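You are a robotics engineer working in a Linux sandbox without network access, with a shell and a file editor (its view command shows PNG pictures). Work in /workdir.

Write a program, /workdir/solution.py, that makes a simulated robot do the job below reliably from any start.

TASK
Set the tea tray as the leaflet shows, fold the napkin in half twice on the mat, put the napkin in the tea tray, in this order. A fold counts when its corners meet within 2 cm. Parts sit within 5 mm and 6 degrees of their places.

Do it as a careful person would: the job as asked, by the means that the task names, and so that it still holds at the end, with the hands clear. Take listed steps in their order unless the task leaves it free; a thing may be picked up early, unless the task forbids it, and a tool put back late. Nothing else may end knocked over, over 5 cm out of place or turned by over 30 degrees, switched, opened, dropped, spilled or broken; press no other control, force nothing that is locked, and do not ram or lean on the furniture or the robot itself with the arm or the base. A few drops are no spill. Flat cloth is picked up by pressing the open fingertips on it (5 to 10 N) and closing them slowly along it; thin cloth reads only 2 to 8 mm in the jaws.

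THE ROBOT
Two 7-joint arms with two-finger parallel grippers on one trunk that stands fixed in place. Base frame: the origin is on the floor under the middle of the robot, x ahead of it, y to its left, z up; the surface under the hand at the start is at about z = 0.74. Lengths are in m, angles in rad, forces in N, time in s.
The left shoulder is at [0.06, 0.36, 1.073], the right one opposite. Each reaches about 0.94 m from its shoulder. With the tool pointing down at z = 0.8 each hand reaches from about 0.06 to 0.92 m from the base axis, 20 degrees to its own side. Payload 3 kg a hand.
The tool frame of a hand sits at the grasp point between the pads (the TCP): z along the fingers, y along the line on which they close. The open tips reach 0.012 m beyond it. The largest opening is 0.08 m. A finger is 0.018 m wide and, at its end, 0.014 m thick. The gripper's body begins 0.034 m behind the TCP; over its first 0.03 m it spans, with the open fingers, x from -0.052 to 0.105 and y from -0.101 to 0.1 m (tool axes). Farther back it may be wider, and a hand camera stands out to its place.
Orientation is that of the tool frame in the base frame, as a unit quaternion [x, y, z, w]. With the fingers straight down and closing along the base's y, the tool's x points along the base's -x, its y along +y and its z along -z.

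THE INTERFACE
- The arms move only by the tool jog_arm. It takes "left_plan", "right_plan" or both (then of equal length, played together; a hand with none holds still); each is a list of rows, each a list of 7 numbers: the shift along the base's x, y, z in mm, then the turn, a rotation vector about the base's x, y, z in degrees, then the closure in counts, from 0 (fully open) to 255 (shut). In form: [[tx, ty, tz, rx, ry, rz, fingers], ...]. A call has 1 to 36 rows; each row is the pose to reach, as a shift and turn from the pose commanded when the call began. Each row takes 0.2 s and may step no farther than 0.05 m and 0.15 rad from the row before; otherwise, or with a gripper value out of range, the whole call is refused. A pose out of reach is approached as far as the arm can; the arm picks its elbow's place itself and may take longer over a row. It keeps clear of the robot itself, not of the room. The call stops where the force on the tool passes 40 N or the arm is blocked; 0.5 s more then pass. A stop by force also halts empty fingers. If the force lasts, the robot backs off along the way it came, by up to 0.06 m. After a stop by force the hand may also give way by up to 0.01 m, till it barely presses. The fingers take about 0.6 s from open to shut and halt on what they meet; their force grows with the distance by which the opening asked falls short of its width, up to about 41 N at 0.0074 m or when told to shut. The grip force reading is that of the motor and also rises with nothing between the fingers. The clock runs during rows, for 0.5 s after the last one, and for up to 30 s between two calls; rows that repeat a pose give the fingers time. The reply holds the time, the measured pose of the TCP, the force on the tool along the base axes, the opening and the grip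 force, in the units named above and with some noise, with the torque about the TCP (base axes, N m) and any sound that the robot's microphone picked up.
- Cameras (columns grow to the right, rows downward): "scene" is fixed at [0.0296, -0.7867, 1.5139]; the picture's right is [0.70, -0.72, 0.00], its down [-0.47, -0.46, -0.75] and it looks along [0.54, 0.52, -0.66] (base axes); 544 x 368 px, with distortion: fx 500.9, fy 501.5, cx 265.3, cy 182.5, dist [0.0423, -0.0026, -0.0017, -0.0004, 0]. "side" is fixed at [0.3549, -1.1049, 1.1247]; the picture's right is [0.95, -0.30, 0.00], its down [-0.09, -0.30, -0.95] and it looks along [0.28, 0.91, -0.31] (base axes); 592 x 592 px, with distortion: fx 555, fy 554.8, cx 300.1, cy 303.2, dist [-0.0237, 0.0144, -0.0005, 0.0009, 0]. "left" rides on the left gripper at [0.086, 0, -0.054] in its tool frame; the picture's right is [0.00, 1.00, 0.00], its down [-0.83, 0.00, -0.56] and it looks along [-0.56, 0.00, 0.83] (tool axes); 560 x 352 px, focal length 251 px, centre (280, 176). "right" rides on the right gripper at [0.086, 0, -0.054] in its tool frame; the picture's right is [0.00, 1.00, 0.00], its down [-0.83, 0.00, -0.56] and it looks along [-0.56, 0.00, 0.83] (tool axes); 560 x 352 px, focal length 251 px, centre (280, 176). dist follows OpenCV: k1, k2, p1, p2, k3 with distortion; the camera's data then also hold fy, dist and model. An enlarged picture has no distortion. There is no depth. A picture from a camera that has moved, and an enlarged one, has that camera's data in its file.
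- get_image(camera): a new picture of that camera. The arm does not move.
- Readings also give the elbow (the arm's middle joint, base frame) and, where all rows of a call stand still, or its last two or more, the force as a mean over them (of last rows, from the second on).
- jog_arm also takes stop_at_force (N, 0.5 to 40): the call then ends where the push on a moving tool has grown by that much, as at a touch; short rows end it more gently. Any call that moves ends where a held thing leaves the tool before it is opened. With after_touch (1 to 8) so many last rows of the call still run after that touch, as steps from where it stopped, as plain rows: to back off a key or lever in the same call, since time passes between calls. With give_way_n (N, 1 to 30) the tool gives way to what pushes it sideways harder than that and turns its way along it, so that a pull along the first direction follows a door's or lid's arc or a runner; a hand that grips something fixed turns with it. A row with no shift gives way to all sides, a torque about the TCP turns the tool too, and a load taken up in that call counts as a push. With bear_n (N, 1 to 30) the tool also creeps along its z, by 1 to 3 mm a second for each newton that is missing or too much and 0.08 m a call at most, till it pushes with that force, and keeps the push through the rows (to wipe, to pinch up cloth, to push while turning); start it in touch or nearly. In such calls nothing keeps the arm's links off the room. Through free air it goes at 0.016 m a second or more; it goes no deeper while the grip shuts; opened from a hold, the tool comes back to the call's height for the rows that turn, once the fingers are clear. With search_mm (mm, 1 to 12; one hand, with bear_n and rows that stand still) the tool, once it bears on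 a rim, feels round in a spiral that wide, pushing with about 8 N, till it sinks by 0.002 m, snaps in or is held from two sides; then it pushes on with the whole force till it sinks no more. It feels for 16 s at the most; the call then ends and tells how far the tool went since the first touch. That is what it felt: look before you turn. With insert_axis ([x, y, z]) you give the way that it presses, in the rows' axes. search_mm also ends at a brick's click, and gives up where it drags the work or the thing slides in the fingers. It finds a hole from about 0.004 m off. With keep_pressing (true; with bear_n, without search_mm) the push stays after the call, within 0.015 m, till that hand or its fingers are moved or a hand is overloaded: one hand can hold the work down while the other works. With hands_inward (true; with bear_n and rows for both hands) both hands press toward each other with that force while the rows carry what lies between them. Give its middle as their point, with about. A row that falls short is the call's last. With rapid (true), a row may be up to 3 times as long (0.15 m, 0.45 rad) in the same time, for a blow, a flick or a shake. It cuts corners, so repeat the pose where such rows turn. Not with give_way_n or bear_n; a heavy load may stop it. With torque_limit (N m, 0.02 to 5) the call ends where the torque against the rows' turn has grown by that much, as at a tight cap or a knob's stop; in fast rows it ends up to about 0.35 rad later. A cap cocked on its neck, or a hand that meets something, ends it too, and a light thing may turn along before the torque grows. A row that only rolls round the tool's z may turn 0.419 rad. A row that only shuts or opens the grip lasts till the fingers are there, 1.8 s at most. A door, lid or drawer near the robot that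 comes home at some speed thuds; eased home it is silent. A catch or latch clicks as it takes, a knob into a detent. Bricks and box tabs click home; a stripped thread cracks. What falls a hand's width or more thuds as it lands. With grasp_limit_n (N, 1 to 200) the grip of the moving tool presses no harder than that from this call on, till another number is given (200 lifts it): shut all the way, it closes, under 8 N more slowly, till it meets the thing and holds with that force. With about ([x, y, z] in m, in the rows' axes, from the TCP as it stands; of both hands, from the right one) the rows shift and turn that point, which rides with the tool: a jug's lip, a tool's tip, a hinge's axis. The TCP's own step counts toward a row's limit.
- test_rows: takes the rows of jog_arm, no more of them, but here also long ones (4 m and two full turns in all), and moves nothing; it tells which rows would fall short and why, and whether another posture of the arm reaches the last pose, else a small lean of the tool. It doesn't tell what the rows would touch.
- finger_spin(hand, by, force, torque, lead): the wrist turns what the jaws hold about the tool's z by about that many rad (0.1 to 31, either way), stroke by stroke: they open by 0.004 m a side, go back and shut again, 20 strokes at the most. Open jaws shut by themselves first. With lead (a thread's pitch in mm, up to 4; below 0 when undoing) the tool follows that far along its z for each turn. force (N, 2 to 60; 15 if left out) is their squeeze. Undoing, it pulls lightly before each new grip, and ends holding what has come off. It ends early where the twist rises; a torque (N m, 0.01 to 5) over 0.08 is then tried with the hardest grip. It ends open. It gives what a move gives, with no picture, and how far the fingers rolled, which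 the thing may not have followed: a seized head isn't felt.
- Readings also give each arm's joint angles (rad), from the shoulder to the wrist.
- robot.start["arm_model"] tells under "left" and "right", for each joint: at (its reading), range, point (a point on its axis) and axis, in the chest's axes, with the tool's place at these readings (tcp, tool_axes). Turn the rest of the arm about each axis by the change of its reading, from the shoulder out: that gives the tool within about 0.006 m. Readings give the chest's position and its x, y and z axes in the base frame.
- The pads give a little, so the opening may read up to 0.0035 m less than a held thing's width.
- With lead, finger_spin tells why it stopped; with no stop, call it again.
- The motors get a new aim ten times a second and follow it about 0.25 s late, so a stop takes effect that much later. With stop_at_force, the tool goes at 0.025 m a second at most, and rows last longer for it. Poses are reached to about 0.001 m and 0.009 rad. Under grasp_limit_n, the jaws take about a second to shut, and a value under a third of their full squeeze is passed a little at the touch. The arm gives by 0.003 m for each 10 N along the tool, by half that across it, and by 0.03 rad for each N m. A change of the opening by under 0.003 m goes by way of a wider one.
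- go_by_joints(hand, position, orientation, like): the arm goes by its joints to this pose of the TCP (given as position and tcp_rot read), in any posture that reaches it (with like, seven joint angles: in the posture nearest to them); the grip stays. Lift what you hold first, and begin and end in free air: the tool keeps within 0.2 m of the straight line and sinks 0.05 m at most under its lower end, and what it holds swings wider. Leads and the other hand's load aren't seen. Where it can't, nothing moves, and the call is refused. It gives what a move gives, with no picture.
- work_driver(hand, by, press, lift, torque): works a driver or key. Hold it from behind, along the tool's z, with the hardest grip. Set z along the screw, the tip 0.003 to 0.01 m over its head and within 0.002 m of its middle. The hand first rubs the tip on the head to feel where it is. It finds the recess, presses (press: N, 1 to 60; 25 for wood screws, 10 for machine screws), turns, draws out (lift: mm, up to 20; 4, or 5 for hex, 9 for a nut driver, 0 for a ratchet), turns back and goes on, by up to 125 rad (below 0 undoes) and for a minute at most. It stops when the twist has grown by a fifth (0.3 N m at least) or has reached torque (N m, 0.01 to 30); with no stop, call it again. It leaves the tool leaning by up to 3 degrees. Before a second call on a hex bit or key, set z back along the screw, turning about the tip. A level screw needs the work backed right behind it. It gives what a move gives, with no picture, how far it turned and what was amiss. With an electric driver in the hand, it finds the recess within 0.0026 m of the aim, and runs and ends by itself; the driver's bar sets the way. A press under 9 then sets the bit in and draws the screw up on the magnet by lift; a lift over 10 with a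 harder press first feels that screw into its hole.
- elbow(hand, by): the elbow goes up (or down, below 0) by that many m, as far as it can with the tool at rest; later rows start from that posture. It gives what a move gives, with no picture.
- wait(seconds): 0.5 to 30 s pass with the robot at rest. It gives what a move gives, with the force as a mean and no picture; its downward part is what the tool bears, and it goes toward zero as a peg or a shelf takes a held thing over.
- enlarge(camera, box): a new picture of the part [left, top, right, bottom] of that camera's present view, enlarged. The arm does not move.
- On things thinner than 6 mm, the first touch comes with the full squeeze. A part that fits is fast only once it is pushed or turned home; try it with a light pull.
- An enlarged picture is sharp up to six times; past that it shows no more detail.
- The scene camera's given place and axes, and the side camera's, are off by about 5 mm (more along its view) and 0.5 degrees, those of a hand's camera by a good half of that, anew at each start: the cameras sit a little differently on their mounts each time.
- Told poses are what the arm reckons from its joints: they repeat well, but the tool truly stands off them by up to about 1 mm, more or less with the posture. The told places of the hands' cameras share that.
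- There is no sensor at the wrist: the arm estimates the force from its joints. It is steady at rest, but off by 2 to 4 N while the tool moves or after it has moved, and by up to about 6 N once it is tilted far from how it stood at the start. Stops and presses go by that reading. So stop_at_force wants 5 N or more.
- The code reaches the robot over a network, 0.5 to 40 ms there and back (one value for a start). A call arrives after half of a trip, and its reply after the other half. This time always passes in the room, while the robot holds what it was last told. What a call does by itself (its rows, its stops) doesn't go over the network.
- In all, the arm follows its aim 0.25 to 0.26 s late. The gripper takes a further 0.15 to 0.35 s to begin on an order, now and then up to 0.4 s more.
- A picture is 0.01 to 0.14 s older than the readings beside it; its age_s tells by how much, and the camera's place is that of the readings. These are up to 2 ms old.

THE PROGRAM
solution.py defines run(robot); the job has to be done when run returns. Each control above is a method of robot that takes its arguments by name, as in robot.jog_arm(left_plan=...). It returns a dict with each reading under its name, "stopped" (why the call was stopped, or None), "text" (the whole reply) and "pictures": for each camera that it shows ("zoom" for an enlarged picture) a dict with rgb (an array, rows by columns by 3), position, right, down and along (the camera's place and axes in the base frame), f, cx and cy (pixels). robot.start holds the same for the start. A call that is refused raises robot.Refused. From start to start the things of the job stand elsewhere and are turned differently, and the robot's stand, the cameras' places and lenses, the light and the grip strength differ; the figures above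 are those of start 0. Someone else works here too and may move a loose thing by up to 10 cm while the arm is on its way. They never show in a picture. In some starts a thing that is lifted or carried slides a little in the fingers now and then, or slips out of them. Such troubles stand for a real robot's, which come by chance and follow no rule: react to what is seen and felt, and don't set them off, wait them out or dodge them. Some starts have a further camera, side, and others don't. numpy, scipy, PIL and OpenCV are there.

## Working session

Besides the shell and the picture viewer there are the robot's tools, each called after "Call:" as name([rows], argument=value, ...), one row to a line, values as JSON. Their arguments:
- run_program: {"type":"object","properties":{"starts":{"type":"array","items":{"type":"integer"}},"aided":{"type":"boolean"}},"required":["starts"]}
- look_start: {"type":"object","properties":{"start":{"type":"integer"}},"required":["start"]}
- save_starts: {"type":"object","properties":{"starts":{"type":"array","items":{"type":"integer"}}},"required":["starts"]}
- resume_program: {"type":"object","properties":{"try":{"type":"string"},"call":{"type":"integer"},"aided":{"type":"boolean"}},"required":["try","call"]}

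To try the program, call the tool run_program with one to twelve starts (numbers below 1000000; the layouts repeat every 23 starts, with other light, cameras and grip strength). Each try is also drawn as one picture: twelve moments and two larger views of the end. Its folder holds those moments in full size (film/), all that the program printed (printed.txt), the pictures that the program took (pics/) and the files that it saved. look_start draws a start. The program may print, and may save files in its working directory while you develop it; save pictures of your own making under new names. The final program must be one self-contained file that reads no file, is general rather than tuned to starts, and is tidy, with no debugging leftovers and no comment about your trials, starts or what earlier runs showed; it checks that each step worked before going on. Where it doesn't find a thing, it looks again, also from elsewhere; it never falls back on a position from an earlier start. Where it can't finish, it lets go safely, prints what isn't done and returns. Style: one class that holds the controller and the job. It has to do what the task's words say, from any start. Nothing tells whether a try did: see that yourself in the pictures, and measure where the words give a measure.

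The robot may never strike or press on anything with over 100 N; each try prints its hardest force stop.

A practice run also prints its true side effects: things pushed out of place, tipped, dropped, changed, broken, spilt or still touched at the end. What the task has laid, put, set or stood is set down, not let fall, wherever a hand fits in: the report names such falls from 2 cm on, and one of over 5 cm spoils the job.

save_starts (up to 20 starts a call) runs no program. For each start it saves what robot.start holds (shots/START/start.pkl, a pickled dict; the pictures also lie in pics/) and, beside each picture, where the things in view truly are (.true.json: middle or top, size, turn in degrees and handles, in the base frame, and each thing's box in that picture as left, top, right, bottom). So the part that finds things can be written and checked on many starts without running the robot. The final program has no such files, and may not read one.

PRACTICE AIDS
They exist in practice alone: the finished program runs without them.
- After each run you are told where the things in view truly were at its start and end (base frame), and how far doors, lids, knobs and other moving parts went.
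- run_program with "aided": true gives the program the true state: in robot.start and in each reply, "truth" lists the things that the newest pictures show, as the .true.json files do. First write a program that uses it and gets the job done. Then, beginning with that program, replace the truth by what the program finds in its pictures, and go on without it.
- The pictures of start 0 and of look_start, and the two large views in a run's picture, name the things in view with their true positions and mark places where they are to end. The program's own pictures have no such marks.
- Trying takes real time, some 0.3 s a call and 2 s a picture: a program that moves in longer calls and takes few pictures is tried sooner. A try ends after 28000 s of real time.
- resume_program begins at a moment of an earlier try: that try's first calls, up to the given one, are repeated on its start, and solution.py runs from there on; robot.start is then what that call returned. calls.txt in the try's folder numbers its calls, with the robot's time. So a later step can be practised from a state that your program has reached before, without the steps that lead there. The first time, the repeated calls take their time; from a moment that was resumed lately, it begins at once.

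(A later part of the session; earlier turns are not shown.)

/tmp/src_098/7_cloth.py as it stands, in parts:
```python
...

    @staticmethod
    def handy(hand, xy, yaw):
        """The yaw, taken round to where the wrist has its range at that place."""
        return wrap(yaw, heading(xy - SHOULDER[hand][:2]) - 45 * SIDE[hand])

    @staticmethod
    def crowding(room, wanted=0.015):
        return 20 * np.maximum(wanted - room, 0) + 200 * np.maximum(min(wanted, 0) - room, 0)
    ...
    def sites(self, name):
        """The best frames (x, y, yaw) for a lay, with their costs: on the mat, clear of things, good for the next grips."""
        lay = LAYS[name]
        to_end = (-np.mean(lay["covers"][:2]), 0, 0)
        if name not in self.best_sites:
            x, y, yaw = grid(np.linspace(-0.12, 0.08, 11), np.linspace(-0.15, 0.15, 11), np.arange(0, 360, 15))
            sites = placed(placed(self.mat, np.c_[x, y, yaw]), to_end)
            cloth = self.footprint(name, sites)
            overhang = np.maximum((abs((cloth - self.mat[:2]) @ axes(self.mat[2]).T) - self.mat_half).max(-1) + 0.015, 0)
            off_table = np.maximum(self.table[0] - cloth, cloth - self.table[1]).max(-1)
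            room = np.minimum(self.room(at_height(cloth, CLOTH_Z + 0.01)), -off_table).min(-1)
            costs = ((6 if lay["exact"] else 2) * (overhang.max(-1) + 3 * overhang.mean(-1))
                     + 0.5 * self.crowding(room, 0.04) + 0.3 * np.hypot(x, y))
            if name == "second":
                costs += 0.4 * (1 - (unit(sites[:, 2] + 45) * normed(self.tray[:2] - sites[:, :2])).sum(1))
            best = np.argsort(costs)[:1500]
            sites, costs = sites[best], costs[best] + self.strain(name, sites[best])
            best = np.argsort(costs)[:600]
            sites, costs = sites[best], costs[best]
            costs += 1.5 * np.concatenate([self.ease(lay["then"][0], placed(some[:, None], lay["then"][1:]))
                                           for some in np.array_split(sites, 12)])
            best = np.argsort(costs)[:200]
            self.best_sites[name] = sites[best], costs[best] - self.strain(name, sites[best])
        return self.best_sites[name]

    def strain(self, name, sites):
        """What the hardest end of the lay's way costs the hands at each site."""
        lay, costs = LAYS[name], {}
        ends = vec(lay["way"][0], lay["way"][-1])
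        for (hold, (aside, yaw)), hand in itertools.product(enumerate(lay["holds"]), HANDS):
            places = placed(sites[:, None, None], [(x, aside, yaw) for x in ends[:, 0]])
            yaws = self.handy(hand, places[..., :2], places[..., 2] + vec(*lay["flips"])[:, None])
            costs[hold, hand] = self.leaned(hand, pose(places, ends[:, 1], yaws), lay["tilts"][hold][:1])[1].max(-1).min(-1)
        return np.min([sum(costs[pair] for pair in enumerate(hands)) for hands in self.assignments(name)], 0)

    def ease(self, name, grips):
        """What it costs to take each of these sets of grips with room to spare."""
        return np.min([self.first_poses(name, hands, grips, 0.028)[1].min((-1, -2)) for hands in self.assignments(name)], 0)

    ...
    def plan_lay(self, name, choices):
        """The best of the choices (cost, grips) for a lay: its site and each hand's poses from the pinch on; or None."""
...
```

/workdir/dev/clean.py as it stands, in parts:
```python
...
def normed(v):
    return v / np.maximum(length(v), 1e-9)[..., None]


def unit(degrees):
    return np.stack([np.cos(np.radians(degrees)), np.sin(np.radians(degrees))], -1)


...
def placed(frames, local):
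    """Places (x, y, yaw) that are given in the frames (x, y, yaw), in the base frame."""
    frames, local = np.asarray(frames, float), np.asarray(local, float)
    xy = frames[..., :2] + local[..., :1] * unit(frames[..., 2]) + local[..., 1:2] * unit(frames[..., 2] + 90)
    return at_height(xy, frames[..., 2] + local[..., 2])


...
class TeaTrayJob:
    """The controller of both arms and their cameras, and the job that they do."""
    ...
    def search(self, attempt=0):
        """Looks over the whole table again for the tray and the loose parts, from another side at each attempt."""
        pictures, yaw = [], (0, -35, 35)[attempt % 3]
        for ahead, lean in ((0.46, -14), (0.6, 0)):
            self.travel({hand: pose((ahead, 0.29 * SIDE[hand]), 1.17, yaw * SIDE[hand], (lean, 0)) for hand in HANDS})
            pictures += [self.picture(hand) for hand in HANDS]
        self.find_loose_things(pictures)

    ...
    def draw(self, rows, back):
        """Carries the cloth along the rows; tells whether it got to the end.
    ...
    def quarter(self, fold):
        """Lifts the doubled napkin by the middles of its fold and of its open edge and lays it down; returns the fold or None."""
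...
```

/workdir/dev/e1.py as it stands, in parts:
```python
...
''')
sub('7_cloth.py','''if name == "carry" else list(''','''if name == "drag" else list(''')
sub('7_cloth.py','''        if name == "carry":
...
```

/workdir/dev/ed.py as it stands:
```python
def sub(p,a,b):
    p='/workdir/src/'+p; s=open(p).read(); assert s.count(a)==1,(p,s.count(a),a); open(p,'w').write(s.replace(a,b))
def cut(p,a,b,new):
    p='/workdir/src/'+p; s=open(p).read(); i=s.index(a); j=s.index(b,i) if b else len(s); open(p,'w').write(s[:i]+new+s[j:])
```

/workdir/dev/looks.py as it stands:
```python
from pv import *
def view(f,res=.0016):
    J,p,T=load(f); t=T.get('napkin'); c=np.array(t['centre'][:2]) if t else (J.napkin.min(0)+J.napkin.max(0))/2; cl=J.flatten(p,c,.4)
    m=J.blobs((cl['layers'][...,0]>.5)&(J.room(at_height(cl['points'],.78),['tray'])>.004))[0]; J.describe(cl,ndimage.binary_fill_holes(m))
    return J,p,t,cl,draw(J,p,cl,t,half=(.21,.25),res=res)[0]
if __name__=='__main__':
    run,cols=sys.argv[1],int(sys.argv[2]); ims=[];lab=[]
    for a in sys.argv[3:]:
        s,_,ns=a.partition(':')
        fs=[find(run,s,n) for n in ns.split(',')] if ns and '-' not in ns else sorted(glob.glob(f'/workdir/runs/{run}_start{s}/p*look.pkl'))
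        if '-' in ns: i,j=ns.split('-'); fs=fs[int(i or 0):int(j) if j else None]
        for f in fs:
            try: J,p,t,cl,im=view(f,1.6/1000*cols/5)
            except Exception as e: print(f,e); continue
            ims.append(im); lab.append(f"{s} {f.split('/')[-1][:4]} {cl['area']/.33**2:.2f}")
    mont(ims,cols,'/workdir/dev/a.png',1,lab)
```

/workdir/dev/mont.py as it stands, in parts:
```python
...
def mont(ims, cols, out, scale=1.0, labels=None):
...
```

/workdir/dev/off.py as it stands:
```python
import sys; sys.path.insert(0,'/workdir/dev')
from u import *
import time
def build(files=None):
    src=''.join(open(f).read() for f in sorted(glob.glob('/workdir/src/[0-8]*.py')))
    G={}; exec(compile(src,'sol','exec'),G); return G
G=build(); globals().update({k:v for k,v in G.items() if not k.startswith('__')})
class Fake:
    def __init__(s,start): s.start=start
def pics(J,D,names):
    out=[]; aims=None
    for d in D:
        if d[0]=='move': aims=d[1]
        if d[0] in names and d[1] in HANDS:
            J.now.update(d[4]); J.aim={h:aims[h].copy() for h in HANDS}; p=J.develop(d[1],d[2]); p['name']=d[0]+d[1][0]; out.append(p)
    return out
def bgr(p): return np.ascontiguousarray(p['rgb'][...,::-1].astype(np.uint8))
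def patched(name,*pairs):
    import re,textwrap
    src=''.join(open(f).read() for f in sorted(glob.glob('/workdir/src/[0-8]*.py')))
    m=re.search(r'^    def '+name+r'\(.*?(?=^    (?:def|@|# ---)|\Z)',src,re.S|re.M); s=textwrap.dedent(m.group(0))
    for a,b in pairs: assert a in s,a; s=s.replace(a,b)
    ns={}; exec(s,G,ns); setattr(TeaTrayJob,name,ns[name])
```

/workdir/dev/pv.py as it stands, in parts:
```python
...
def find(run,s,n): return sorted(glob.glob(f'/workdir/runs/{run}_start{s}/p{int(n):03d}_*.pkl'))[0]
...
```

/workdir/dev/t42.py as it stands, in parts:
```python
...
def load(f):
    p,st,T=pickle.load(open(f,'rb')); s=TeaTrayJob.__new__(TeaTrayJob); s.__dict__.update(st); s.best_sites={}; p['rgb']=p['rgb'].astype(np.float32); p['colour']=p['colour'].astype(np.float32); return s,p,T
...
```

```bash
cd /workdir/runs; awk '/ 212\.[0-9] #/{p=1} p' 098_start4/log.txt | grep -E '^ +\. |PLAN|pinch|LOOK' | head -42 | cut -c1-170; echo; grep -vE 'pic p' 098_start6/log.txt | awk '/milk powder tin/{p=1} p' | head -70 | cut -c1-210
```

```text
 212.7 #139   LOOK p40 area 0.31 0.40 0.96 0.40 0.68 [177 222 131 167] [242 248]
           PLAN sheet cost 0.93 site [0.5576, -0.0317, 179.761] r [ 0.705 -0.134] 103>45 t0 L32 l [0.68  0.041] -87>-45 t0 L44
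 219.9 #142     pinch [{right:<cloth>, left:<cloth>}, 7] 
                . r[0.7056, -0.1344, 0.7577] F[1.6, -0.1, 1.8] w0.0458 g0.0 touch
                . l[0.6824, 0.0381, 0.757] F[0.2, -0.5, -0.4] w0.0462 g0.1 touch
                . l[0.6823, 0.0373, 0.7567] F[-1.7, -1.2, 7.7] w0.0021 g26.3 r[0.7068, -0.1339, 0.7571] F[0.5, 1.1, 7.2] w0.0 g13.6 
                . r[0.7061, -0.1344, 0.7579] F[1.4, -0.6, 0.4] w0.0493 g0.1 touch
                . r[0.7065, -0.1341, 0.7567] F[2.7, 0.2, 7.4] w0.0 g18.4 
                . r[0.7064, -0.1338, 0.7572] F[1.6, -0.2, 2.4] w0.0539 g0.1 touch
                . r[0.7067, -0.1331, 0.7567] F[2.7, 0.6, 6.4] w0.0 g21.0 
            -> pinch False
 283.1 #166   LOOK p43 area 0.30 0.40 0.62 0.40 0.98 [170 213 153 148] [229 250]
           PLAN rope cost -0.45 site [0.7383, -0.2856, 284.761] r [ 0.709 -0.136] 112>105 t0 L12
 289.3 #168     pinch [{right:<cloth>}, 7] 
                . r[0.7106, -0.1365, 0.7585] F[1.7, -0.2, 0.7] w0.0462 g0.1 touch
                . r[0.7118, -0.1364, 0.7569] F[4.0, 0.1, 7.7] w0.0 g20.6 
                . r[0.7117, -0.1364, 0.7578] F[0.0, -0.9, 0.9] w0.0497 g0.0 touch
                . r[0.7124, -0.1356, 0.7567] F[2.9, -0.7, 8.2] w0.0 g18.1 
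                . r[0.7114, -0.1363, 0.7573] F[1.1, 0.1, 0.1] w0.0536 g0.2 touch
                . r[0.7116, -0.1362, 0.7568] F[1.6, 0.5, 8.1] w0.0 g14.5 
            -> pinch False
 363.1 #190   LOOK p45 area 0.30 0.40 0.66 0.40 0.92 [165 213 146 160] [232 250]
           PLAN rope cost -0.21 site [0.7383, -0.2856, 284.761] r [ 0.716 -0.135] 113>105 t0 L12
 368.4 #192     pinch [{right:<cloth>}, 7] 
                . r[0.7166, -0.1359, 0.7577] F[2.6, -0.7, 1.1] w0.0465 g0.2 touch
                . r[0.7172, -0.1355, 0.757] F[2.8, 0.5, 6.8] w0.0 g20.3 
                . r[0.7171, -0.1358, 0.7576] F[1.4, 0.9, 2.5] w0.0497 g0.1 touch
                . r[0.7178, -0.1354, 0.7568] F[3.6, 0.9, 6.6] w0.0 g20.2 
                . r[0.7167, -0.1359, 0.7574] F[2.0, 0.0, 0.0] w0.0542 g0.1 touch
                . r[0.7172, -0.1359, 0.7567] F[-1.5, 0.5, 8.1] w0.0 g5.4 
            -> pinch False
 442.2 #214   LOOK p47 area 0.30 0.40 0.67 0.40 0.96 [164 220 145 161] [237 250]
           PLAN rope cost -0.38 site [0.7383, -0.2856, 284.761] r [ 0.718 -0.135] 115>105 t0 L12
 447.1 #216     pinch [{right:<cloth>}, 7] 
                . r[0.7181, -0.1351, 0.7581] F[2.2, 0.2, 1.8] w0.0458 g0.0 touch
                . r[0.7181, -0.1349, 0.7568] F[0.9, -1.1, 6.9] w0.0 g21.0 
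                . r[0.7181, -0.135, 0.7579] F[2.8, 0.4, 1.4] w0.0497 g0.0 touch
                . r[0.7187, -0.1348, 0.7569] F[0.9, -0.9, 6.7] w0.0 g8.8 
                . r[0.7181, -0.1359, 0.7577] F[1.4, -1.3, 0.6] w0.0536 g0.1 touch
                . r[0.7191, -0.1353, 0.7569] F[3.0, 0.6, 7.1] w0.0 g20.2 
            -> pinch False
 508.7 #239   LOOK p49 area 0.29 0.40 0.70 0.40 0.86 [146 220 152 158] [232 246]

 112.3 #73   seat [milk powder tin] 
 112.3 #73     pick [left, milk powder tin, [0.6998, 0.3897, 0.771, -45.0, 0.0, -0.0, 67.0]] 
                . l[0.6996, 0.3911, 0.7709] F[-2.4, 0.7, -1.3] w0.0454 g20.7 
            -> pick True
 122.0 #79     put [left, milk powder tin, [0.0200, 0.0000], [0.514, -0.06, 0.743]] 
                . l[0.5148, -0.06, 0.7778] F[-1.2, 1.1, 0.1] w0.0453 g20.1 touch
 129.2 #82       release [left, milk powder tin, [0.514, -0.06, 0.743]] 
 146.6 #95     search [1] 
           JOINTS go_by_joints left [0.6, -0.1, -0.4, 1.9, -0.0, 1.3, -0.5] [0.3, -0.1, -0.1, 1.9, -0.0, 1.3, -0.5] None
 153.0 #102     pick [left, milk powder tin, [0.2728, 0.2802, 0.771, -22.5, -23.097, 9.5671, 67.0]] 
            -> pick False
 160.3 #104     search [3] 
 164.5 #110     pick [left, milk powder tin, [0.2902, 0.3923, 0.771, 0.0, -25.0, -0.0, 67.0]] 
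                . l[0.3717, 0.3924, 0.8707] F[-1.9, -0.3, 0.0] w0.067 g0.1 heard: thud
            -> pick False
 171.9 #112     pick [left, milk powder tin, [0.2592, 0.3268, 0.775, 0.0, -35.0, -0.0, 67.0]] 
            -> pick False
 173.5 #114     pick [left, milk powder tin, [0.2598, 0.2681, 0.775, 0.0, -30.0, -0.0, 67.0]] 
            -> pick False
 175.0 #116     pick [left, milk powder tin, [0.2759, 0.3102, 0.775, 0.0, -30.0, -0.0, 67.0]] 
            -> pick False
 176.6 #118     search [8] 
 180.8 #124     pick [left, milk powder tin, [0.4434, 0.3812, 0.771, 37.5, -7.9335, -6.0876, 67.0]] 
                . l[0.4399, 0.3852, 0.7708] F[-2.3, 1.2, -0.9] w0.064 g21.3 
            -> pick False
 194.9 #131     pick [left, milk powder tin, [0.4397, 0.3855, 0.771, 37.5, -7.9335, -6.0876, 67.0]] 
                . l[0.44, 0.3898, 0.7713] F[-1.9, 1.8, -0.1] w0.0639 g19.6 
            -> pick False
 203.8 #138     pick [left, milk powder tin, [0.4397, 0.3895, 0.771, 37.5, -7.9335, -6.0876, 67.0]] 
                . l[0.4361, 0.3911, 0.7711] F[-1.3, 0.7, 0.6] w0.0636 g20.5 
            -> pick False
 212.9 #145     pick [left, milk powder tin, [0.4358, 0.3914, 0.771, 37.5, -7.9335, -6.0876, 67.0]] 
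                . l[0.432, 0.3931, 0.7703] F[-1.9, 2.1, 0.2] w0.0634 g20.3 
            -> pick False
 222.0 #152     pick [left, milk powder tin, [0.4317, 0.3928, 0.771, 37.5, -7.9335, -6.0876, 67.0]] 
                . l[0.4305, 0.3966, 0.7704] F[-2.1, 0.7, -0.7] w0.0628 g19.6 
            -> pick False
 230.3 #159     pick [left, milk powder tin, [0.4297, 0.3961, 0.771, 37.5, -7.9335, -6.0876, 67.0]] 
                . l[0.4277, 0.399, 0.7711] F[-1.0, 2.0, 0.2] w0.0625 g20.6 
            -> pick False
 238.9 #166     pick [left, milk powder tin, [0.4272, 0.3986, 0.771, 37.5, -7.9335, -6.0876, 67.0]] 
                . l[0.4249, 0.4004, 0.7708] F[-2.7, 1.8, 0.4] w0.0621 g19.9 
            -> pick False
 247.8 #173     pick [left, milk powder tin, [0.4247, 0.4009, 0.771, 37.5, -7.9335, -6.0876, 67.0]] 
                . l[0.4219, 0.4039, 0.7705] F[-1.6, 0.7, -0.9] w0.0457 g19.9 
            -> pick True
 255.5 #179     put [left, milk powder tin, [0.0200, -10.0000], [0.514, -0.06, 0.743]] 
                . l[0.4211, 0.4029, 0.8354] F[-2.1, 0.6, 0.6] w0.0158 g0.0 r[0.5989, -0.2901, 1.1701] F[0.6, -1.0, -1.4] w0.08 g0.0 stopped in row 3 (left hand): the held thing left the tool; the commanded pose
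 262.9 #183     search [17] 
 267.8 #189     pick [left, milk powder tin, [0.4307, 0.3915, 0.771, 37.5, -7.9335, -6.0876, 67.0]] 
            -> pick False
 274.2 #191     pick [left, milk powder tin, [0.4208, 0.3981, 0.771, 30.0, -8.6603, -5.0, 67.0]] 
                . l[0.426, 0.3987, 0.7709] F[-1.8, -0.4, -0.1] w0.0447 g19.8 
            -> pick True
 282.0 #197     put [left, milk powder tin, [0.0200, -10.0000], [0.514, -0.06, 0.743]] 
                . l[0.5141, -0.0601, 0.7741] F[-1.0, 1.2, 1.2] w0.0447 g19.9 touch
 289.6 #200       release [left, milk powder tin, [0.514, -0.06, 0.743]] 
 292.2 #203     pick [right, milk powder tin, [0.514, -0.06, 0.782, 45.0, -3.5355, -3.5355, 67.0]] 
                . r[0.5168, -0.059, 0.7827] F[-0.4, -1.9, 0.9] w0.0442 g20.7 
            -> pick True
 303.6 #209     put [right, milk powder tin, [0.0120, -5.0000], [0.4493, -0.2887, 0.746]] 
 303.6 #209       insert [right, milk powder tin, [0.0120, -5.0000]] 
                  . r[0.45, -0.2882, 0.7975] F[1.1, -0.6, 0.1] w0.0439 g19.6 touch
                  . r[0.4519, -0.286, 0.7938] F[-2.4, -4.0, 4.8] w0.043 g19.1 the right tool went since the first touch: [0.0021, 0.0029, -0.0041]
              -> insert False
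                . r[0.4935, -0.0996, 0.7907] F[0.8, -0.9, -0.2] w0.043 g19.5 touch
 334.2 #219       release [right, milk powder tin, [0.494, -0.1, 0.743]] 
 336.8 #222     search [21] 
 341.9 #228     pick [right, milk powder tin, [0.4769, -0.1145, 0.782, 0.0, -5.0, -0.0, 67.0]] 
                . r[0.4804, -0.1118, 0.7823] F[0.5, -0.3, -0.7] w0.0639 g21.3 
```

```bash
cd /workdir; cat src/5_tins.py
```

```text
    # ---------------------------------------------------------------- setting the tray

    def set_tray(self):
        for _ in range(3):
            for name in PARTS:
                self.seat(name)
            if self.tray_is_set():
                return
        raise RuntimeError("the parts do not stay in their pockets")

    def seated(self, name):
        return name in self.parts and length(self.parts[name][:2] - self.pocket(name)) < 0.0055

    def tray_is_set(self):
        """Looks at the tray, from more sides if need be; a part that doesn't show in its pocket counts as lost."""
        unseen = set(PARTS)
        for shift in ((0.05, 0), (0.1, 0.09), (0.1, -0.09)):
            picture = self.look_at_tray(shift)
            sightings = {name: self.find_part(picture, name, self.pocket(name), 0.006) for name in unseen}
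            unseen = {name for name, found in sightings.items() if not found or length(found[1][:2] - self.pocket(name)) > 0.0055}
            if not unseen:
                return True
        self.parts = {name: foot for name, foot in self.parts.items() if name not in unseen}
        return False

    def seat(self, name):
        """Brings one part into its pocket, by way of a free spot if the hand at the tray can't reach it."""
        for attempt in range(24):
            if name not in self.parts:
                self.search(attempt)
            elif self.seated(name):
                return
            else:
                hand, target = self.tray_hand, at_height(self.pocket(name), TRAY_FLOOR_Z)
                room, hold, grip = self.plan_carry(hand, name, target)
                far = length(self.parts[name][:2] - SHOULDER[hand][:2]) > 0.74
                if room < 0.003 or (far and abs(hold[1]) > 15) or self.parts[name][1] * SIDE[hand] < -0.26:
                    target = self.relay_spot(name)
                    options = [(*self.plan_carry(side, name, target), side) for side in HANDS
                               if self.parts[name][1] * SIDE[side] > -0.26]
                    room, hold, grip, hand = max(options, key=lambda option: option[0])
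                if room < -0.008:
                    del self.parts[name]
                elif self.pick(hand, name, grip):
                    self.put(hand, name, hold, target)
        raise RuntimeError(f"the {name} is not in its pocket")

    def search(self, attempt=0):
        """Looks over the whole table again for the tray and the loose parts, from another side at each attempt."""
        pictures, yaw = [], (0, -35, 35)[attempt % 3]
        for ahead, lean in ((0.46, -14), (0.6, 0)):
            self.travel({hand: pose((ahead, 0.29 * SIDE[hand]), 1.17, yaw * SIDE[hand], (lean, 0)) for hand in HANDS})
            pictures += [self.picture(hand) for hand in HANDS]
        self.find_loose_things(pictures)

    def look_at_tray(self, shift=(0.0, 0.0)):
        """Finds the tray anew, looking at a point that is shifted from its middle; returns the picture."""
        for attempt in range(3):
            target = self.tray[:2] + shift @ axes(self.tray[2])
            picture = self.view([self.tray_hand], target, self.outline(self.tray, TRAY_HALF, 4)[0], 0.44, enlarged=False)
            score, place = self.fit_tray(picture, self.tray, 0.006, 2)
            if score > 0.5:
                self.place_tray(place)
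            if score > 0.5 or self.find_tray([picture]):
                return picture
            self.search(attempt)
        raise RuntimeError("the tray was not found")

    def grips(self, hand, name, foot, depths, tilts, spare):
        """Grips on the part standing at `foot`, by depth, tilt and yaw, and the room that each leaves."""
        radius, height, _ = PARTS[name]
        depth, tilt, yaw = np.meshgrid(depths, tilts, np.arange(-210, 211, 7.5), indexing="ij")
        poses = pose(foot, foot[2] + height - depth, yaw, tilt[..., None] * unit(yaw), min(80, 2000 * radius + spare))
        room = np.minimum(self.slack({hand: poses}, [name]), self.slack({hand: shifted(poses, z=0.06)}, [name]))
        palm = 0.031 - depth * np.cos(np.radians(tilt)) - radius * abs(np.sin(np.radians(tilt)))
        return poses, np.where(palm > 0.002, np.minimum(room, 0.02), -1)

    def plan_carry(self, hand, name, target):
        """The hold (depth, tilt) that suits both where the part stands and the target, its room, and the grip."""
        depths, tilts = vec(0.012, 0.016, 0.02), np.arange(-40, 41, 5.0)
        poses, here = self.grips(hand, name, self.parts[name], depths, tilts, 20)
        _, there = self.grips(hand, name, target, depths, tilts, 12)
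        yaws = poses[0, 0, :, 3]
        room = np.minimum(here[..., None], there[..., None, :])
        worth = (room + 0.15 * (here[..., None] + there[..., None, :]) + 0.5 * depths[:, None, None, None]
                 - 0.0002 * abs(tilts + 2)[:, None, None]
                 - 1.5e-5 * (abs(yaws[:, None] - yaws) + abs(yaws[:, None] - self.aim[hand][3])))
        best = np.unravel_index(np.argmax(worth), worth.shape)
        return room[best], (depths[best[0]], tilts[best[1]]), poses[best[:3]]

    def relay_spot(self, name):
        """A free and level spot that both hands reach."""
        radius, height, _ = PARTS[name]
        spots = self.plane(self.table.mean(0), (self.table[1] - self.table[0]) / 2 - 0.06, 0.02, TABLE_Z).reshape(-1, 3)
        spots = spots[abs(spots[:, 1]) < 0.23]
        mat_edge = (abs((spots[:, :2] - self.mat[:2]) @ axes(self.mat[2]).T) - self.mat_half).max(1)
        free = self.room(spots + UP * 0.02, [name]) - radius - 0.025
        if len(self.napkin):
            free = np.minimum(free, length(spots[:, None, :2] - self.napkin).min(1) - radius - 0.025)
        keep = (abs(mat_edge) > radius + 0.006) & (free > -0.015) & (length(spots - self.parts[name]) > 0.04)
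        spots, free = spots[keep], free[keep]
        if not len(spots):
            raise RuntimeError("there is no free spot on the table")
        yaws = np.arange(-180, 181, 30)
        poses = pose(spots[:, None], TABLE_Z + height - 0.016, yaws)
        reach = [self.slack({hand: poses}, [name]).max(1) for hand in HANDS]
        far = np.max([length(spots[:, :2] - SHOULDER[hand][:2]) for hand in HANDS], 0)
        worth = np.minimum(free, 0.025) + np.minimum(np.min(reach, 0), 0.02) - 0.03 * abs(far - 0.62)
        spot = spots[np.argmax(worth)]
        return at_height(spot, self.ground(spot[:2]))

    def sight(self, hand, grip, above, z, angle):
        """A pose above the grip from which the camera sees the place under it, at height z, at that angle to the tool."""
        high, tilt = shifted(grip, z=above), grip[4:6] @ unit(grip[3])
        eye = self.turn(high).apply(CAMERA_PLACE)
        ahead = -eye[:2] @ unit(grip[3]) - (high[2] + eye[2] - z) * np.tan(np.radians(angle + tilt))
        shares = np.linspace(0, 1, 9)
        options = shifted(high, shares[:, None] * ahead * unit(grip[3]))
        return self.within_reach(hand, options[np.argmax(np.minimum(self.slack({hand: options}), 0.008) + 0.01 * shares)])

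    def pick(self, hand, name, grip):
        """Looks at the part from above it, takes it and lifts it; tells whether the hand has it."""
        (radius, height, _), expected = PARTS[name], self.parts[name]
        goals = {hand: self.sight(hand, grip, 0.1, expected[2] + height, 16)}
        if length(self.aim[OTHER[hand]][:2] - grip[:2]) < 0.3:
            goals[OTHER[hand]] = self.rest(OTHER[hand])
        if not self.travel(goals, low=0.86):
            return False
        found = self.find_part(self.picture(hand), name, expected)
        if not found:
            del self.parts[name]
            return False
        self.parts[name], moved = found[1], found[1] - expected
        if length(moved) > 0.008:
            return False
        grip = shifted(grip, moved, moved[2])
        if self.move({hand: [shifted(grip, z=0.075), shifted(grip, z=0.04)]}, 0.12) or self.move({hand: [grip]}, 0.05):
            self.rise([hand])
            return False
        self.set_fingers({hand: 0}, grasp_limit_n=22)
        if abs(self.width(hand) - 2 * radius) > 0.007:
            self.set_fingers({hand: 80})
            self.rise([hand])
            return False
        self.load[hand] = name
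        self.move({hand: [shifted(self.aim[hand], z=0.025)]}, 0.05)
        return self.still_holds(hand)

    def still_holds(self, hand):
        """Tells whether the hand still has its part; if not, the part counts as lost."""
        name = self.load[hand]
        if abs(self.width(hand) - 2 * PARTS[name][0]) < 0.007:
            return True
        self.load[hand] = None
        self.parts.pop(name, None)
        self.rise([hand], 0.05)
        self.set_fingers({hand: 80})
        return False

    def hold_over(self, hand, name, hold, target):
        """The pose in which the held part stands on the target."""
        poses, room = self.grips(hand, name, target, *hold, 12)
        return shifted(poses.reshape(-1, 7)[np.argmax(room - 1.5e-5 * abs(poses[..., 3] - self.aim[hand][3]))], opening=0)

    def carry(self, hand, goal, hold):
        """Takes the held part to the goal over the other parts; tells whether it got there."""
        goals = {hand: goal}
        if length(self.aim[OTHER[hand]][:2] - goal[:2]) < 0.35:
            goals[OTHER[hand]] = self.rest(OTHER[hand])
        arrived = self.travel(goals, 0.18, 0.83 + PARTS[self.load[hand]][1] - hold[0])
        return self.still_holds(hand) and arrived

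    def put(self, hand, name, hold, target):
        """Sets the held part down at the target, which is its pocket or a free spot; failing that, wherever it can stand."""
        spots = [target, self.parts[name]]
        if target[2] == TRAY_FLOOR_Z:
            if self.insert(hand, name, hold):
                return self.release(hand, name, at_height(self.pocket(name), TRAY_FLOOR_Z))
            if self.load[hand]:
                spots[0] = self.relay_spot(name)
        for spot in spots:
            if not self.load[hand]:
                break
            down = self.hold_over(hand, name, hold, spot)
            if self.carry(hand, shifted(down, z=0.09), hold):
                if not self.move({hand: [shifted(down, z=0.025)]}, 0.09):
                    self.touch(hand, down[2] - 0.006)
                if self.still_holds(hand):
                    self.release(hand, name, spot)
        if self.load[hand]:
            raise RuntimeError(f"there is no clear way for the {name}")
        if target[2] == TRAY_FLOOR_Z:
            self.parts.pop(name, None)

    def insert(self, hand, name, hold):
        """Lowers the held part into its pocket, feeling round for it if it lands on the rim; tells whether it is in."""
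        for _ in range(3):
            down = self.hold_over(hand, name, hold, at_height(self.pocket(name), TRAY_FLOOR_Z))
            if not self.carry(hand, self.sight(hand, down, 0.13, POCKET_RIM_Z, 12), hold):
                return False
            score, place = self.fit_tray(self.picture(hand), self.tray, 0.006, 2)
            if score < 0.5:
                self.look_at_tray()
                continue
            self.place_tray(place)
            down = self.hold_over(hand, name, hold, at_height(self.pocket(name), TRAY_FLOOR_Z))
            if not self.carry(hand, shifted(down, z=0.085), hold):
                return False
            if not self.move({hand: [shifted(down, z=0.03)]}, 0.06):
                self.touch(hand, down[2] - 0.004)
                met = self.aim[hand][2]
                if 0.007 < met - down[2] < 0.028:
                    self.play({hand: np.array([self.aim[hand]] * 4)}, bear_n=7, search_mm=4, insert_axis=[0, 0, -1])
                if self.aim[hand][2] < max(down[2] + 0.007, met - 0.01):
                    return self.still_holds(hand)
            self.rise([hand])
            self.still_holds(hand)
            break
        return False

    def release(self, hand, name, foot):
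        """Lets go of the part, rises and sees that it stayed; one that clings to a finger is pressed off."""
        radius, height, _ = PARTS[name]
        self.set_fingers({hand: 2000 * radius + 12})
        down = self.aim[hand]
        self.load[hand], self.parts[name] = None, foot
        for _ in range(3):
            self.rise([hand], 0.075)
            picture = self.picture(hand)
            if self.find_part(picture, name, foot, 0.008):
                return
            between = self.plane(self.aim[hand], (0.008, 0.008), 0.004, self.aim[hand][2] - 0.015) - at_height(radius * unit(down[3]), 0)
            if not np.nanmean(self.sample(dict(picture, clear=picture["clear"] | True), self.part_pixels(picture, name)[0], between)) > 0.8:
                break
            self.move({hand: [shifted(down, z=0.02)]}, 0.05)
            self.touch(hand, down[2] - 0.009, 22)
        if foot[2] != TRAY_FLOOR_Z:
            del self.parts[name]
```

```bash
cd /workdir/dev; awk '/ 122\.0 #/{p=1} p' ../runs/098_start6/log.txt | head -24 | cut -c1-200; grep -nE '^(7[6-9]|8[0-9]|9[0-7]) ' ../runs/098_start6/calls.txt | tr '\n' ';'; ls ../runs/098_start6/*.pkl | sed 's/.*\///' | sed -n 14,26p | tr '\n' ' '
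```

```text
 122.0 #79     put [left, milk powder tin, [0.0200, 0.0000], [0.514, -0.06, 0.743]] 
                . l[0.5148, -0.06, 0.7778] F[-1.2, 1.1, 0.1] w0.0453 g20.1 touch
 129.2 #82       release [left, milk powder tin, [0.514, -0.06, 0.743]] 
                  pic p022_put_release left 
                  pic p023_put_release left 
                  pic p024_put_release left 
 146.6 #95     search [1] 
                pic p025_seat_search left 
                pic p026_seat_search right 
           JOINTS go_by_joints left [0.6, -0.1, -0.4, 1.9, -0.0, 1.3, -0.5] [0.3, -0.1, -0.1, 1.9, -0.0, 1.3, -0.5] None
                pic p027_seat_search left 
                pic p028_seat_search right 
 153.0 #102     pick [left, milk powder tin, [0.2728, 0.2802, 0.771, -22.5, -23.097, 9.5671, 67.0]] 
                pic p029_seat_pick left 
            -> pick False
 160.3 #104     search [3] 
                pic p030_seat_search left 
                pic p031_seat_search right 
                pic p032_seat_search left 
                pic p033_seat_search right 
 164.5 #110     pick [left, milk powder tin, [0.2902, 0.3923, 0.771, 0.0, -25.0, -0.0, 67.0]] 
                . l[0.3717, 0.3924, 0.8707] F[-1.9, -0.3, 0.0] w0.067 g0.1 heard: thud
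                pic p034_seat_pick left 
            -> pick False
76:76 117.2 s jog_arm;77:77 118.8 s jog_arm;78:78 120.9 s jog_arm;79:79 122.0 s jog_arm;80:80 125.7 s jog_arm;81:81 127.1 s jog_arm;82:82 129.2 s jog_arm;83:83 130.4 s jog_arm;84:84 131.7 s jog_arm;85:85 131.7 s get_image;86:86 133.6 s jog_arm;87:87 135.9 s jog_arm;88:88 137.2 s jog_arm;89:89 137.3 s get_image;90:90 138.9 s jog_arm;91:91 141.3 s jog_arm;92:92 142.6 s jog_arm;93:93 142.6 s get_image;94:94 144.3 s jog_arm;95:95 146.6 s jog_arm;96:96 149.9 s jog_arm;97:97 150.0 s get_image;p014_put_insert.pkl p015_put_release.pkl p016_seat_pick.pkl p017_put_release.pkl p018_seat_pick.pkl p019_put_insert.pkl p020_put_release.pkl p021_seat_pick.pkl p022_put_release.pkl p023_put_release.pkl p024_put_release.pkl p025_seat_search.pkl p026_seat_search.pkl 
```

```bash
cd /workdir/dev; python3 pv.py 098 3 0.85 6:21,22,23,24,25,29,34,39,41; grep -c 'put_release' ../runs/098_*/log.txt | tr '\n' ' '; for f in ../runs/0{80,98}_*/log.txt; do awk -v f=$f '/ release \[/{n=0;l=$0} /put_release/{n++; if(n==2) print f,l}' $f; done | cut -c1-140
```

```text
../runs/098_start0/log.txt:8 ../runs/098_start1/log.txt:8 ../runs/098_start13/log.txt:10 ../runs/098_start17/log.txt:8 ../runs/098_start2/log.txt:8 ../runs/098_start21/log.txt:8 ../runs/098_start3/log.txt:8 ../runs/098_start4/log.txt:8 ../runs/098_start5/log.txt:8 ../runs/098_start6/log.txt:11 ../runs/098_start8/log.txt:8 ../runs/098_start9/log.txt:8 ../runs/098_start6/log.txt   35.6 #22       release [left, tea caddy, [0.474, -0.1, 0.743]] 
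../runs/098_start6/log.txt  129.2 #82       release [left, milk powder tin, [0.514, -0.06, 0.743]] 
```

View /workdir/dev/a.png

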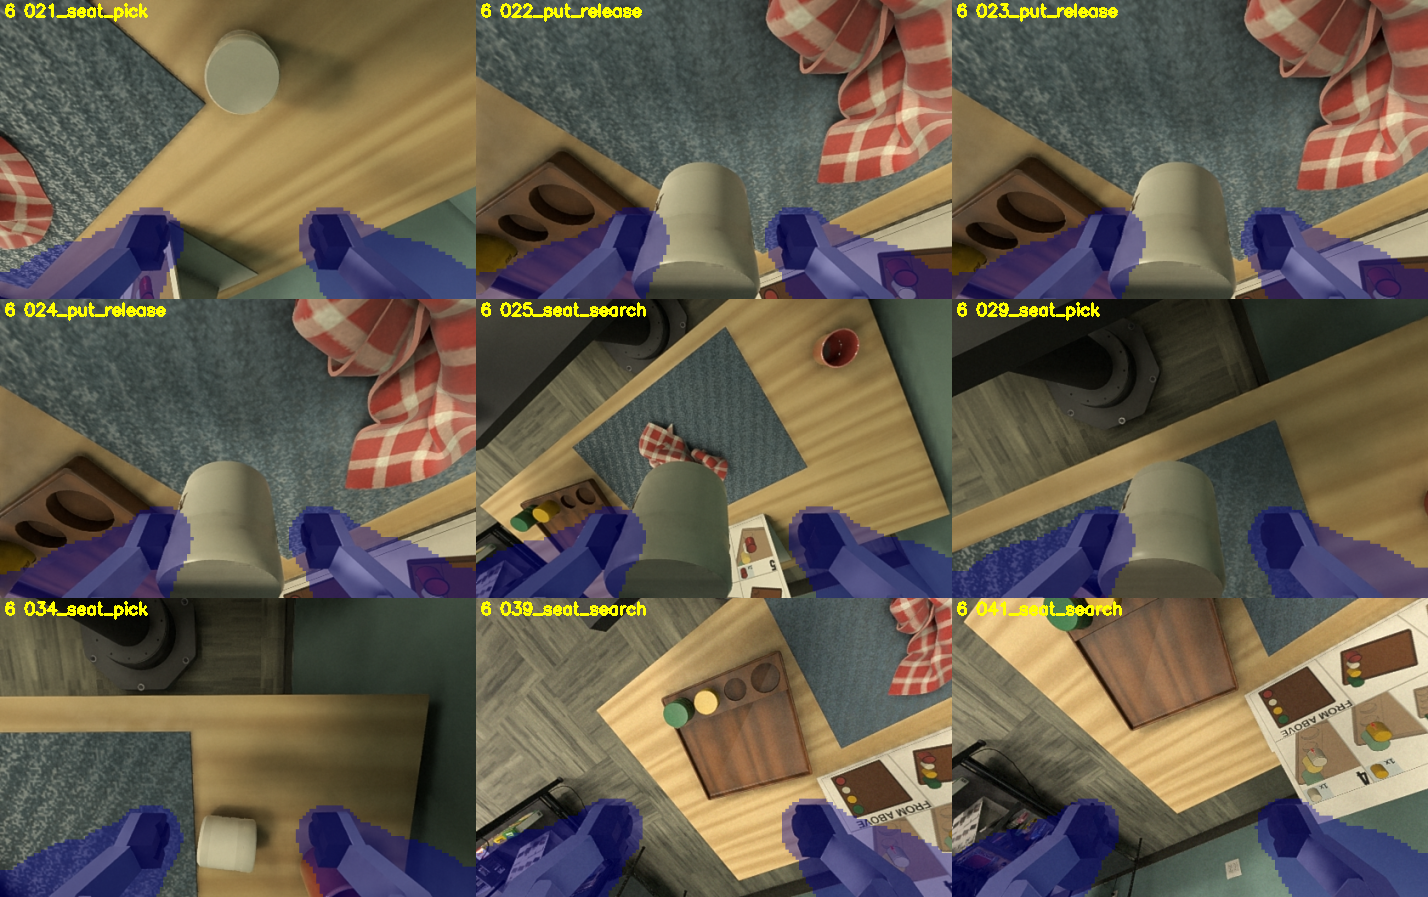

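```bash
cd /workdir/dev; cat > t55.py <<'E'
from looks import *
ims=[];lab=[]
for s,n,at,yaw in((4,40,(.7056,-.1344),103),(4,44,(.7106,-.1365),112),(4,47,(.718,-.135),115),(4,48,(.718,-.135),115),(4,52,(.718,-.135),115)):
    J,p,T=load(find('098',s,n)); im,Q=draw(J,p,None,T['napkin'],half=(.11,.11),res=.00075,c=np.array(at))
    for sd in(-1,1):
        pts=[Q(np.array(at)+a*unit(yaw)+sd*b*unit(yaw+90)) for a,b in((-.009,.023),(.009,.023),(.009,.037),(-.009,.037))]; cv2.polylines(im,[np.array(pts)],True,(0,255,0))
    ims.append(im); lab.append(f'{s} {n}')
mont(ims,5,'/workdir/dev/a.png',1,lab)
E
python3 t55.py; grep -h -B8 'pinch False' ../runs/098_start{1,3,5,17}/log.txt | grep -E '^ +\. .*w0.00|pinch False' | cut -c1-170 | sed 's/  */ /g'
```

```text
 . l[0.5313, 0.108, 0.7567] F[0.4, 2.0, 6.3] w0.0016 g31.5 r[0.5581, -0.1688, 0.7567] F[-0.1, -1.5, 6.6] w0.0019 g34.7 
 . l[0.5295, 0.1077, 0.7619] F[0.2, -0.9, -1.0] w0.0 g17.4 r[0.5571, -0.1696, 0.7622] F[-1.3, 0.1, 1.5] w0.0019 g35.2 stopped in row 7 (left hand): the hel
 -> pinch False
 . l[0.5489, 0.1168, 0.7563] F[0.7, 1.0, 8.1] w0.0 g12.4 r[0.5634, -0.1626, 0.7565] F[-2.3, -1.1, 6.1] w0.009 g36.9 
 . l[0.5472, 0.1175, 0.7606] F[0.1, -0.2, 0.1] w0.0 g12.9 r[0.5641, -0.1633, 0.7668] F[0.3, -0.2, -0.1] w0.0019 g34.6 stopped in row 7 (left hand): the hel
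 -> pinch False
 -> pinch False
 . l[0.5421, 0.0661, 0.7596] F[-1.6, -0.7, 7.2] w0.002 g28.1 r[0.7426, -0.1288, 0.7571] F[-0.2, 2.8, 5.4] w0.0 g21.6 
 -> pinch False
 . l[0.6988, -0.0574, 0.7588] F[2.4, 0.4, 6.1] w0.0023 g15.5 r[0.8284, -0.2148, 0.7588] F[-0.3, -2.4, 6.4] w0.0 g23.3 
 -> pinch False
```

View /workdir/dev/a.png

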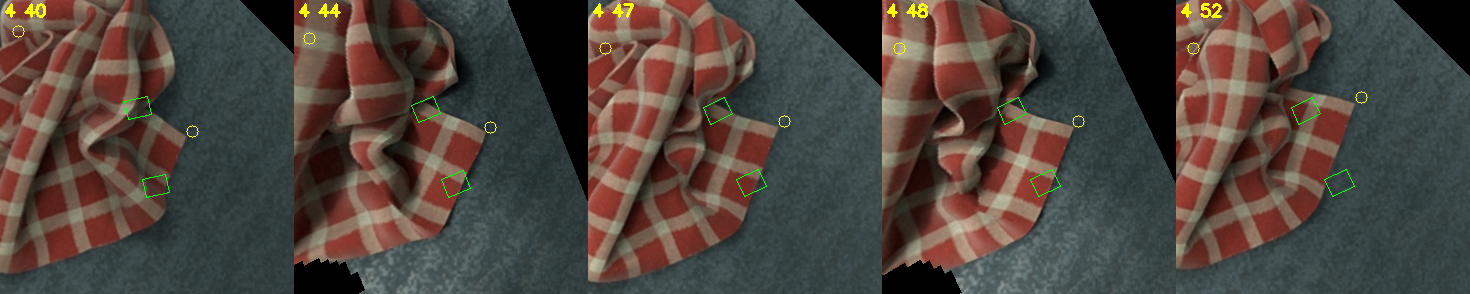

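```bash
cd /workdir/dev; cat > t56.py <<'E'
import re,glob,collections,numpy as np
res=collections.defaultdict(list)
for f in sorted(glob.glob('/workdir/runs/080_start*/log.txt')+glob.glob('/workdir/runs/098_start*/log.txt')):
    name=None; inp=False
    for l in open(f):
        m=re.search(r' PLAN (\w+)',l)
        if m: name=m[1]
        if re.search(r'#\d+ +pinch',l): inp=True; n=0; prev_touch=False; 
        elif inp and '-> pinch' in l: inp=False; res[name].append((n,'True' in l))
        elif inp and l.strip().startswith('.'):
            w=re.findall(r' w([\d.]+)',l)
            opened=w and all(float(x)>.035 for x in w)
            if not opened and prev_touch or (not opened and n==0): n+=1
            prev_touch=opened
for k,v in res.items(): print(k,sorted(collections.Counter(v).items()))
E
python3 t56.py; grep -h -A14 ' PLAN second' ../runs/098_start{3,17}/log.txt | grep -vE 'pic p|offset' | cut -c1-190 | sed 's/  */ /g'
```

```text
rope [((1, True), 69), ((2, True), 7), ((3, False), 6), ((3, True), 4)]
triangle [((1, True), 24), ((2, True), 3), ((3, True), 1)]
sheet [((1, True), 57), ((2, True), 15), ((3, False), 9), ((3, True), 8)]
corner [((1, True), 63), ((3, True), 1)]
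first [((1, True), 21), ((2, True), 2)]
square [((1, True), 6), ((2, True), 5), ((3, False), 1)]
second [((1, True), 4), ((3, False), 2), ((3, True), 1)]
carry [((1, True), 1), ((3, False), 3)]
drag [((1, True), 2)]
 PLAN second cost 4.34 site [0.4257, 0.2153, 179.8059] r [0.359 0.154] -1>90 t20 L20 l [0.505 0.15 ] -181>-90 t21 L21
 506.4 #272 pinch [{right:<cloth>, left:<cloth>}, 7] 
 . r[0.3607, 0.1533, 0.7592] F[-0.5, 0.2, -0.8] w0.044 g0.1 touch
 . l[0.5042, 0.1489, 0.759] F[-1.0, 0.1, 0.0] w0.0437 g0.1 touch
 . l[0.5051, 0.1489, 0.759] F[-0.4, -0.2, 7.1] w0.0022 g8.2 r[0.3605, 0.1541, 0.7591] F[0.0, 2.0, 7.0] w0.0037 g22.0 
 522.3 #277 regrip [left] 
 . l[0.496, 0.1484, 0.7586] F[0.8, 0.7, -1.1] w0.0037 g22.3 
 -> pinch True
 544.7 #285 let_go [[right, left], [-0.012, 0.0], False] 
--
 PLAN second cost 2.39 site [0.7343, -0.0455, 30.0483] l [ 0.621 -0.044] -28>-60 t12 L12 r [ 0.748 -0.116] 152>120 t21 L21
 536.4 #263 pinch [{left:<cloth>, right:<cloth>}, 7] 
 . l[0.6215, -0.0458, 0.7585] F[-0.7, 1.1, 2.6] w0.0441 g0.0 touch
 . r[0.7494, -0.1184, 0.7592] F[0.6, -2.5, 0.8] w0.0445 g0.1 touch
 . l[0.6216, -0.0463, 0.7585] F[1.1, -1.6, 5.8] w0.0067 g5.2 r[0.7504, -0.1179, 0.7587] F[1.6, -1.0, 6.1] w0.0025 g41.2 
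 -> pinch True
 572.2 #270 let_go [[left, right], [0.0104, 0.006], False] 
 -> lay <plan True>
 -> quarter <fold 30>
```

```bash
cd /workdir/dev; cat ed.py; python3 - <<'E'
from ed import *
cut('7_cloth.py','''            if name == "second":
                costs += 0.4''','''        return self.best_sites[name]''','''            best = self.varied(sites, costs, 1500)
            sites, costs = sites[best], costs[best] + self.strain(name, sites[best])
            best = self.varied(sites, costs, 600)
            sites, costs = sites[best], costs[best]
            costs += 1.5 * np.concatenate([self.ease(lay["then"][0], placed(some[:, None], lay["then"][1:]))
                                           for some in np.array_split(sites, 12)])
            if name == "second":
                costs += 0.3 * (1 - (unit(sites[:, 2] + 45) * normed(self.tray[:2] - sites[:, :2])).sum(1))
            best = self.varied(sites, costs, 200)
            self.best_sites[name] = sites[best], costs[best] - self.strain(name, sites[best])
''')
sub('7_cloth.py','''    def strain(self, name, sites):''','''    @staticmethod
    def varied(sites, costs, count):
        """Picks that many cheap sites, and among them some of every yaw that is not too dear."""
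        better = ((sites[:, None, 2] == sites[:, 2]) & (costs < costs[:, None])).sum(1)
        return np.argsort(costs + 15 * better / count)[:count]

    def strain(self, name, sites):''')
E
sed -n '/def sites/,/def strain/p' ../src/7_cloth.py; ./build.sh >/dev/null
cat > t57.py <<'E'
from looks import *
import time
class Stop(Exception): pass
def lay(s,name,cloth,ch):
    t=time.time(); pl=s.plan_lay(name,ch); print(' ',name,'none' if not pl else (round(pl['cost'],2),pl['site'].round(2)),'grips',ch[0][1].round(2).tolist(),round(time.time()-t,1)); raise Stop
TeaTrayJob.lay=lay; TeaTrayJob.trim=lambda s,f:False
for s,n in((1,87),(2,67),(3,64),(4,77),(5,53),(8,69),(8,78),(9,51),(17,62),(21,84)):
    J,p,t,cl,im=view(find('098',s,n)); fold=pickle.load(open(f'/workdir/runs/098_start{s}/fold{n:03d}.pkl','rb'))
    J.look_at_napkin=lambda: cl; print(s,n,round(fold['facing']),end='')
    try: J.quarter(fold)
    except Stop: pass
E
python3 t57.py
```

```text
def sub(p,a,b):
    p='/workdir/src/'+p; s=open(p).read(); assert s.count(a)==1,(p,s.count(a),a); open(p,'w').write(s.replace(a,b))
def cut(p,a,b,new):
    p='/workdir/src/'+p; s=open(p).read(); i=s.index(a); j=s.index(b,i) if b else len(s); open(p,'w').write(s[:i]+new+s[j:])
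    def sites(self, name):
        """The best frames (x, y, yaw) for a lay, with their costs: on the mat, clear of things, good for the next grips."""
        lay = LAYS[name]
        to_end = (-np.mean(lay["covers"][:2]), 0, 0)
        if name not in self.best_sites:
            x, y, yaw = grid(np.linspace(-0.12, 0.08, 11), np.linspace(-0.15, 0.15, 11), np.arange(0, 360, 15))
            sites = placed(placed(self.mat, np.c_[x, y, yaw]), to_end)
            cloth = self.footprint(name, sites)
            overhang = np.maximum((abs((cloth - self.mat[:2]) @ axes(self.mat[2]).T) - self.mat_half).max(-1) + 0.015, 0)
            off_table = np.maximum(self.table[0] - cloth, cloth - self.table[1]).max(-1)
            room = np.minimum(self.room(at_height(cloth, CLOTH_Z + 0.01)), -off_table).min(-1)
            costs = ((6 if lay["exact"] else 2) * (overhang.max(-1) + 3 * overhang.mean(-1))
                     + 0.5 * self.crowding(room, 0.04) + 0.3 * np.hypot(x, y))
            best = self.varied(sites, costs, 1500)
            sites, costs = sites[best], costs[best] + self.strain(name, sites[best])
            best = self.varied(sites, costs, 600)
            sites, costs = sites[best], costs[best]
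            costs += 1.5 * np.concatenate([self.ease(lay["then"][0], placed(some[:, None], lay["then"][1:]))
                                           for some in np.array_split(sites, 12)])
            if name == "second":
                costs += 0.3 * (1 - (unit(sites[:, 2] + 45) * normed(self.tray[:2] - sites[:, :2])).sum(1))
            best = self.varied(sites, costs, 200)
            self.best_sites[name] = sites[best], costs[best] - self.strain(name, sites[best])
        return self.best_sites[name]

    @staticmethod
    def varied(sites, costs, count):
        """Picks that many cheap sites, and among them some of every yaw that is not too dear."""
        better = ((sites[:, None, 2] == sites[:, 2]) & (costs < costs[:, None])).sum(1)
        return np.argsort(costs + 15 * better / count)[:count]

    def strain(self, name, sites):
1 87 -135  second (np.float64(0.53), array([  0.62,   0.11, 149.83])) grips [[0.64, -0.05, 44.52], [0.74, 0.06, -135.48]] 1.3
2 67 -47  second (np.float64(0.65), array([  0.62,  -0.04, 179.88])) grips [[0.76, -0.07, 132.84], [0.66, 0.04, -47.16]] 1.1
3 64 -180  second (np.float64(4.34), array([  0.43,   0.22, 179.81])) grips [[0.36, 0.15, -0.84], [0.51, 0.15, -180.84]] 1.1
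4 77 -135  second (np.float64(0.61), array([  0.62,   0.02, 164.76])) grips [[0.63, -0.06, 45.28], [0.73, 0.04, -134.72]] 1.3
5 53 -135  second (np.float64(0.56), array([  0.62,   0.03, 165.17])) grips [[0.64, -0.04, 45.43], [0.74, 0.06, -134.57]] 1.4
8 69 -135  second (np.float64(0.62), array([  0.62,   0.01, 165.07])) grips [[0.64, -0.07, 45.15], [0.75, 0.04, -134.85]] 1.3
8 78 -132  second (np.float64(0.62), array([  0.62,   0.01, 165.07])) grips [[0.64, -0.07, 46.41], [0.75, 0.03, -133.59]] 1.2
9 51 -180  second (np.float64(4.9), array([  0.53,   0.04, 180.11])) grips [[0.38, 0.16, -0.21], [0.53, 0.15, -180.21]] 1.1
17 62 -208  second (np.float64(2.42), array([ 0.73, -0.05, 30.05])) grips [[0.62, -0.04, -28.43], [0.75, -0.12, -208.43]] 1.1
21 84 48  second none grips [[0.78, 0.01, 227.84], [0.68, -0.1, 47.84]] 0.8
```

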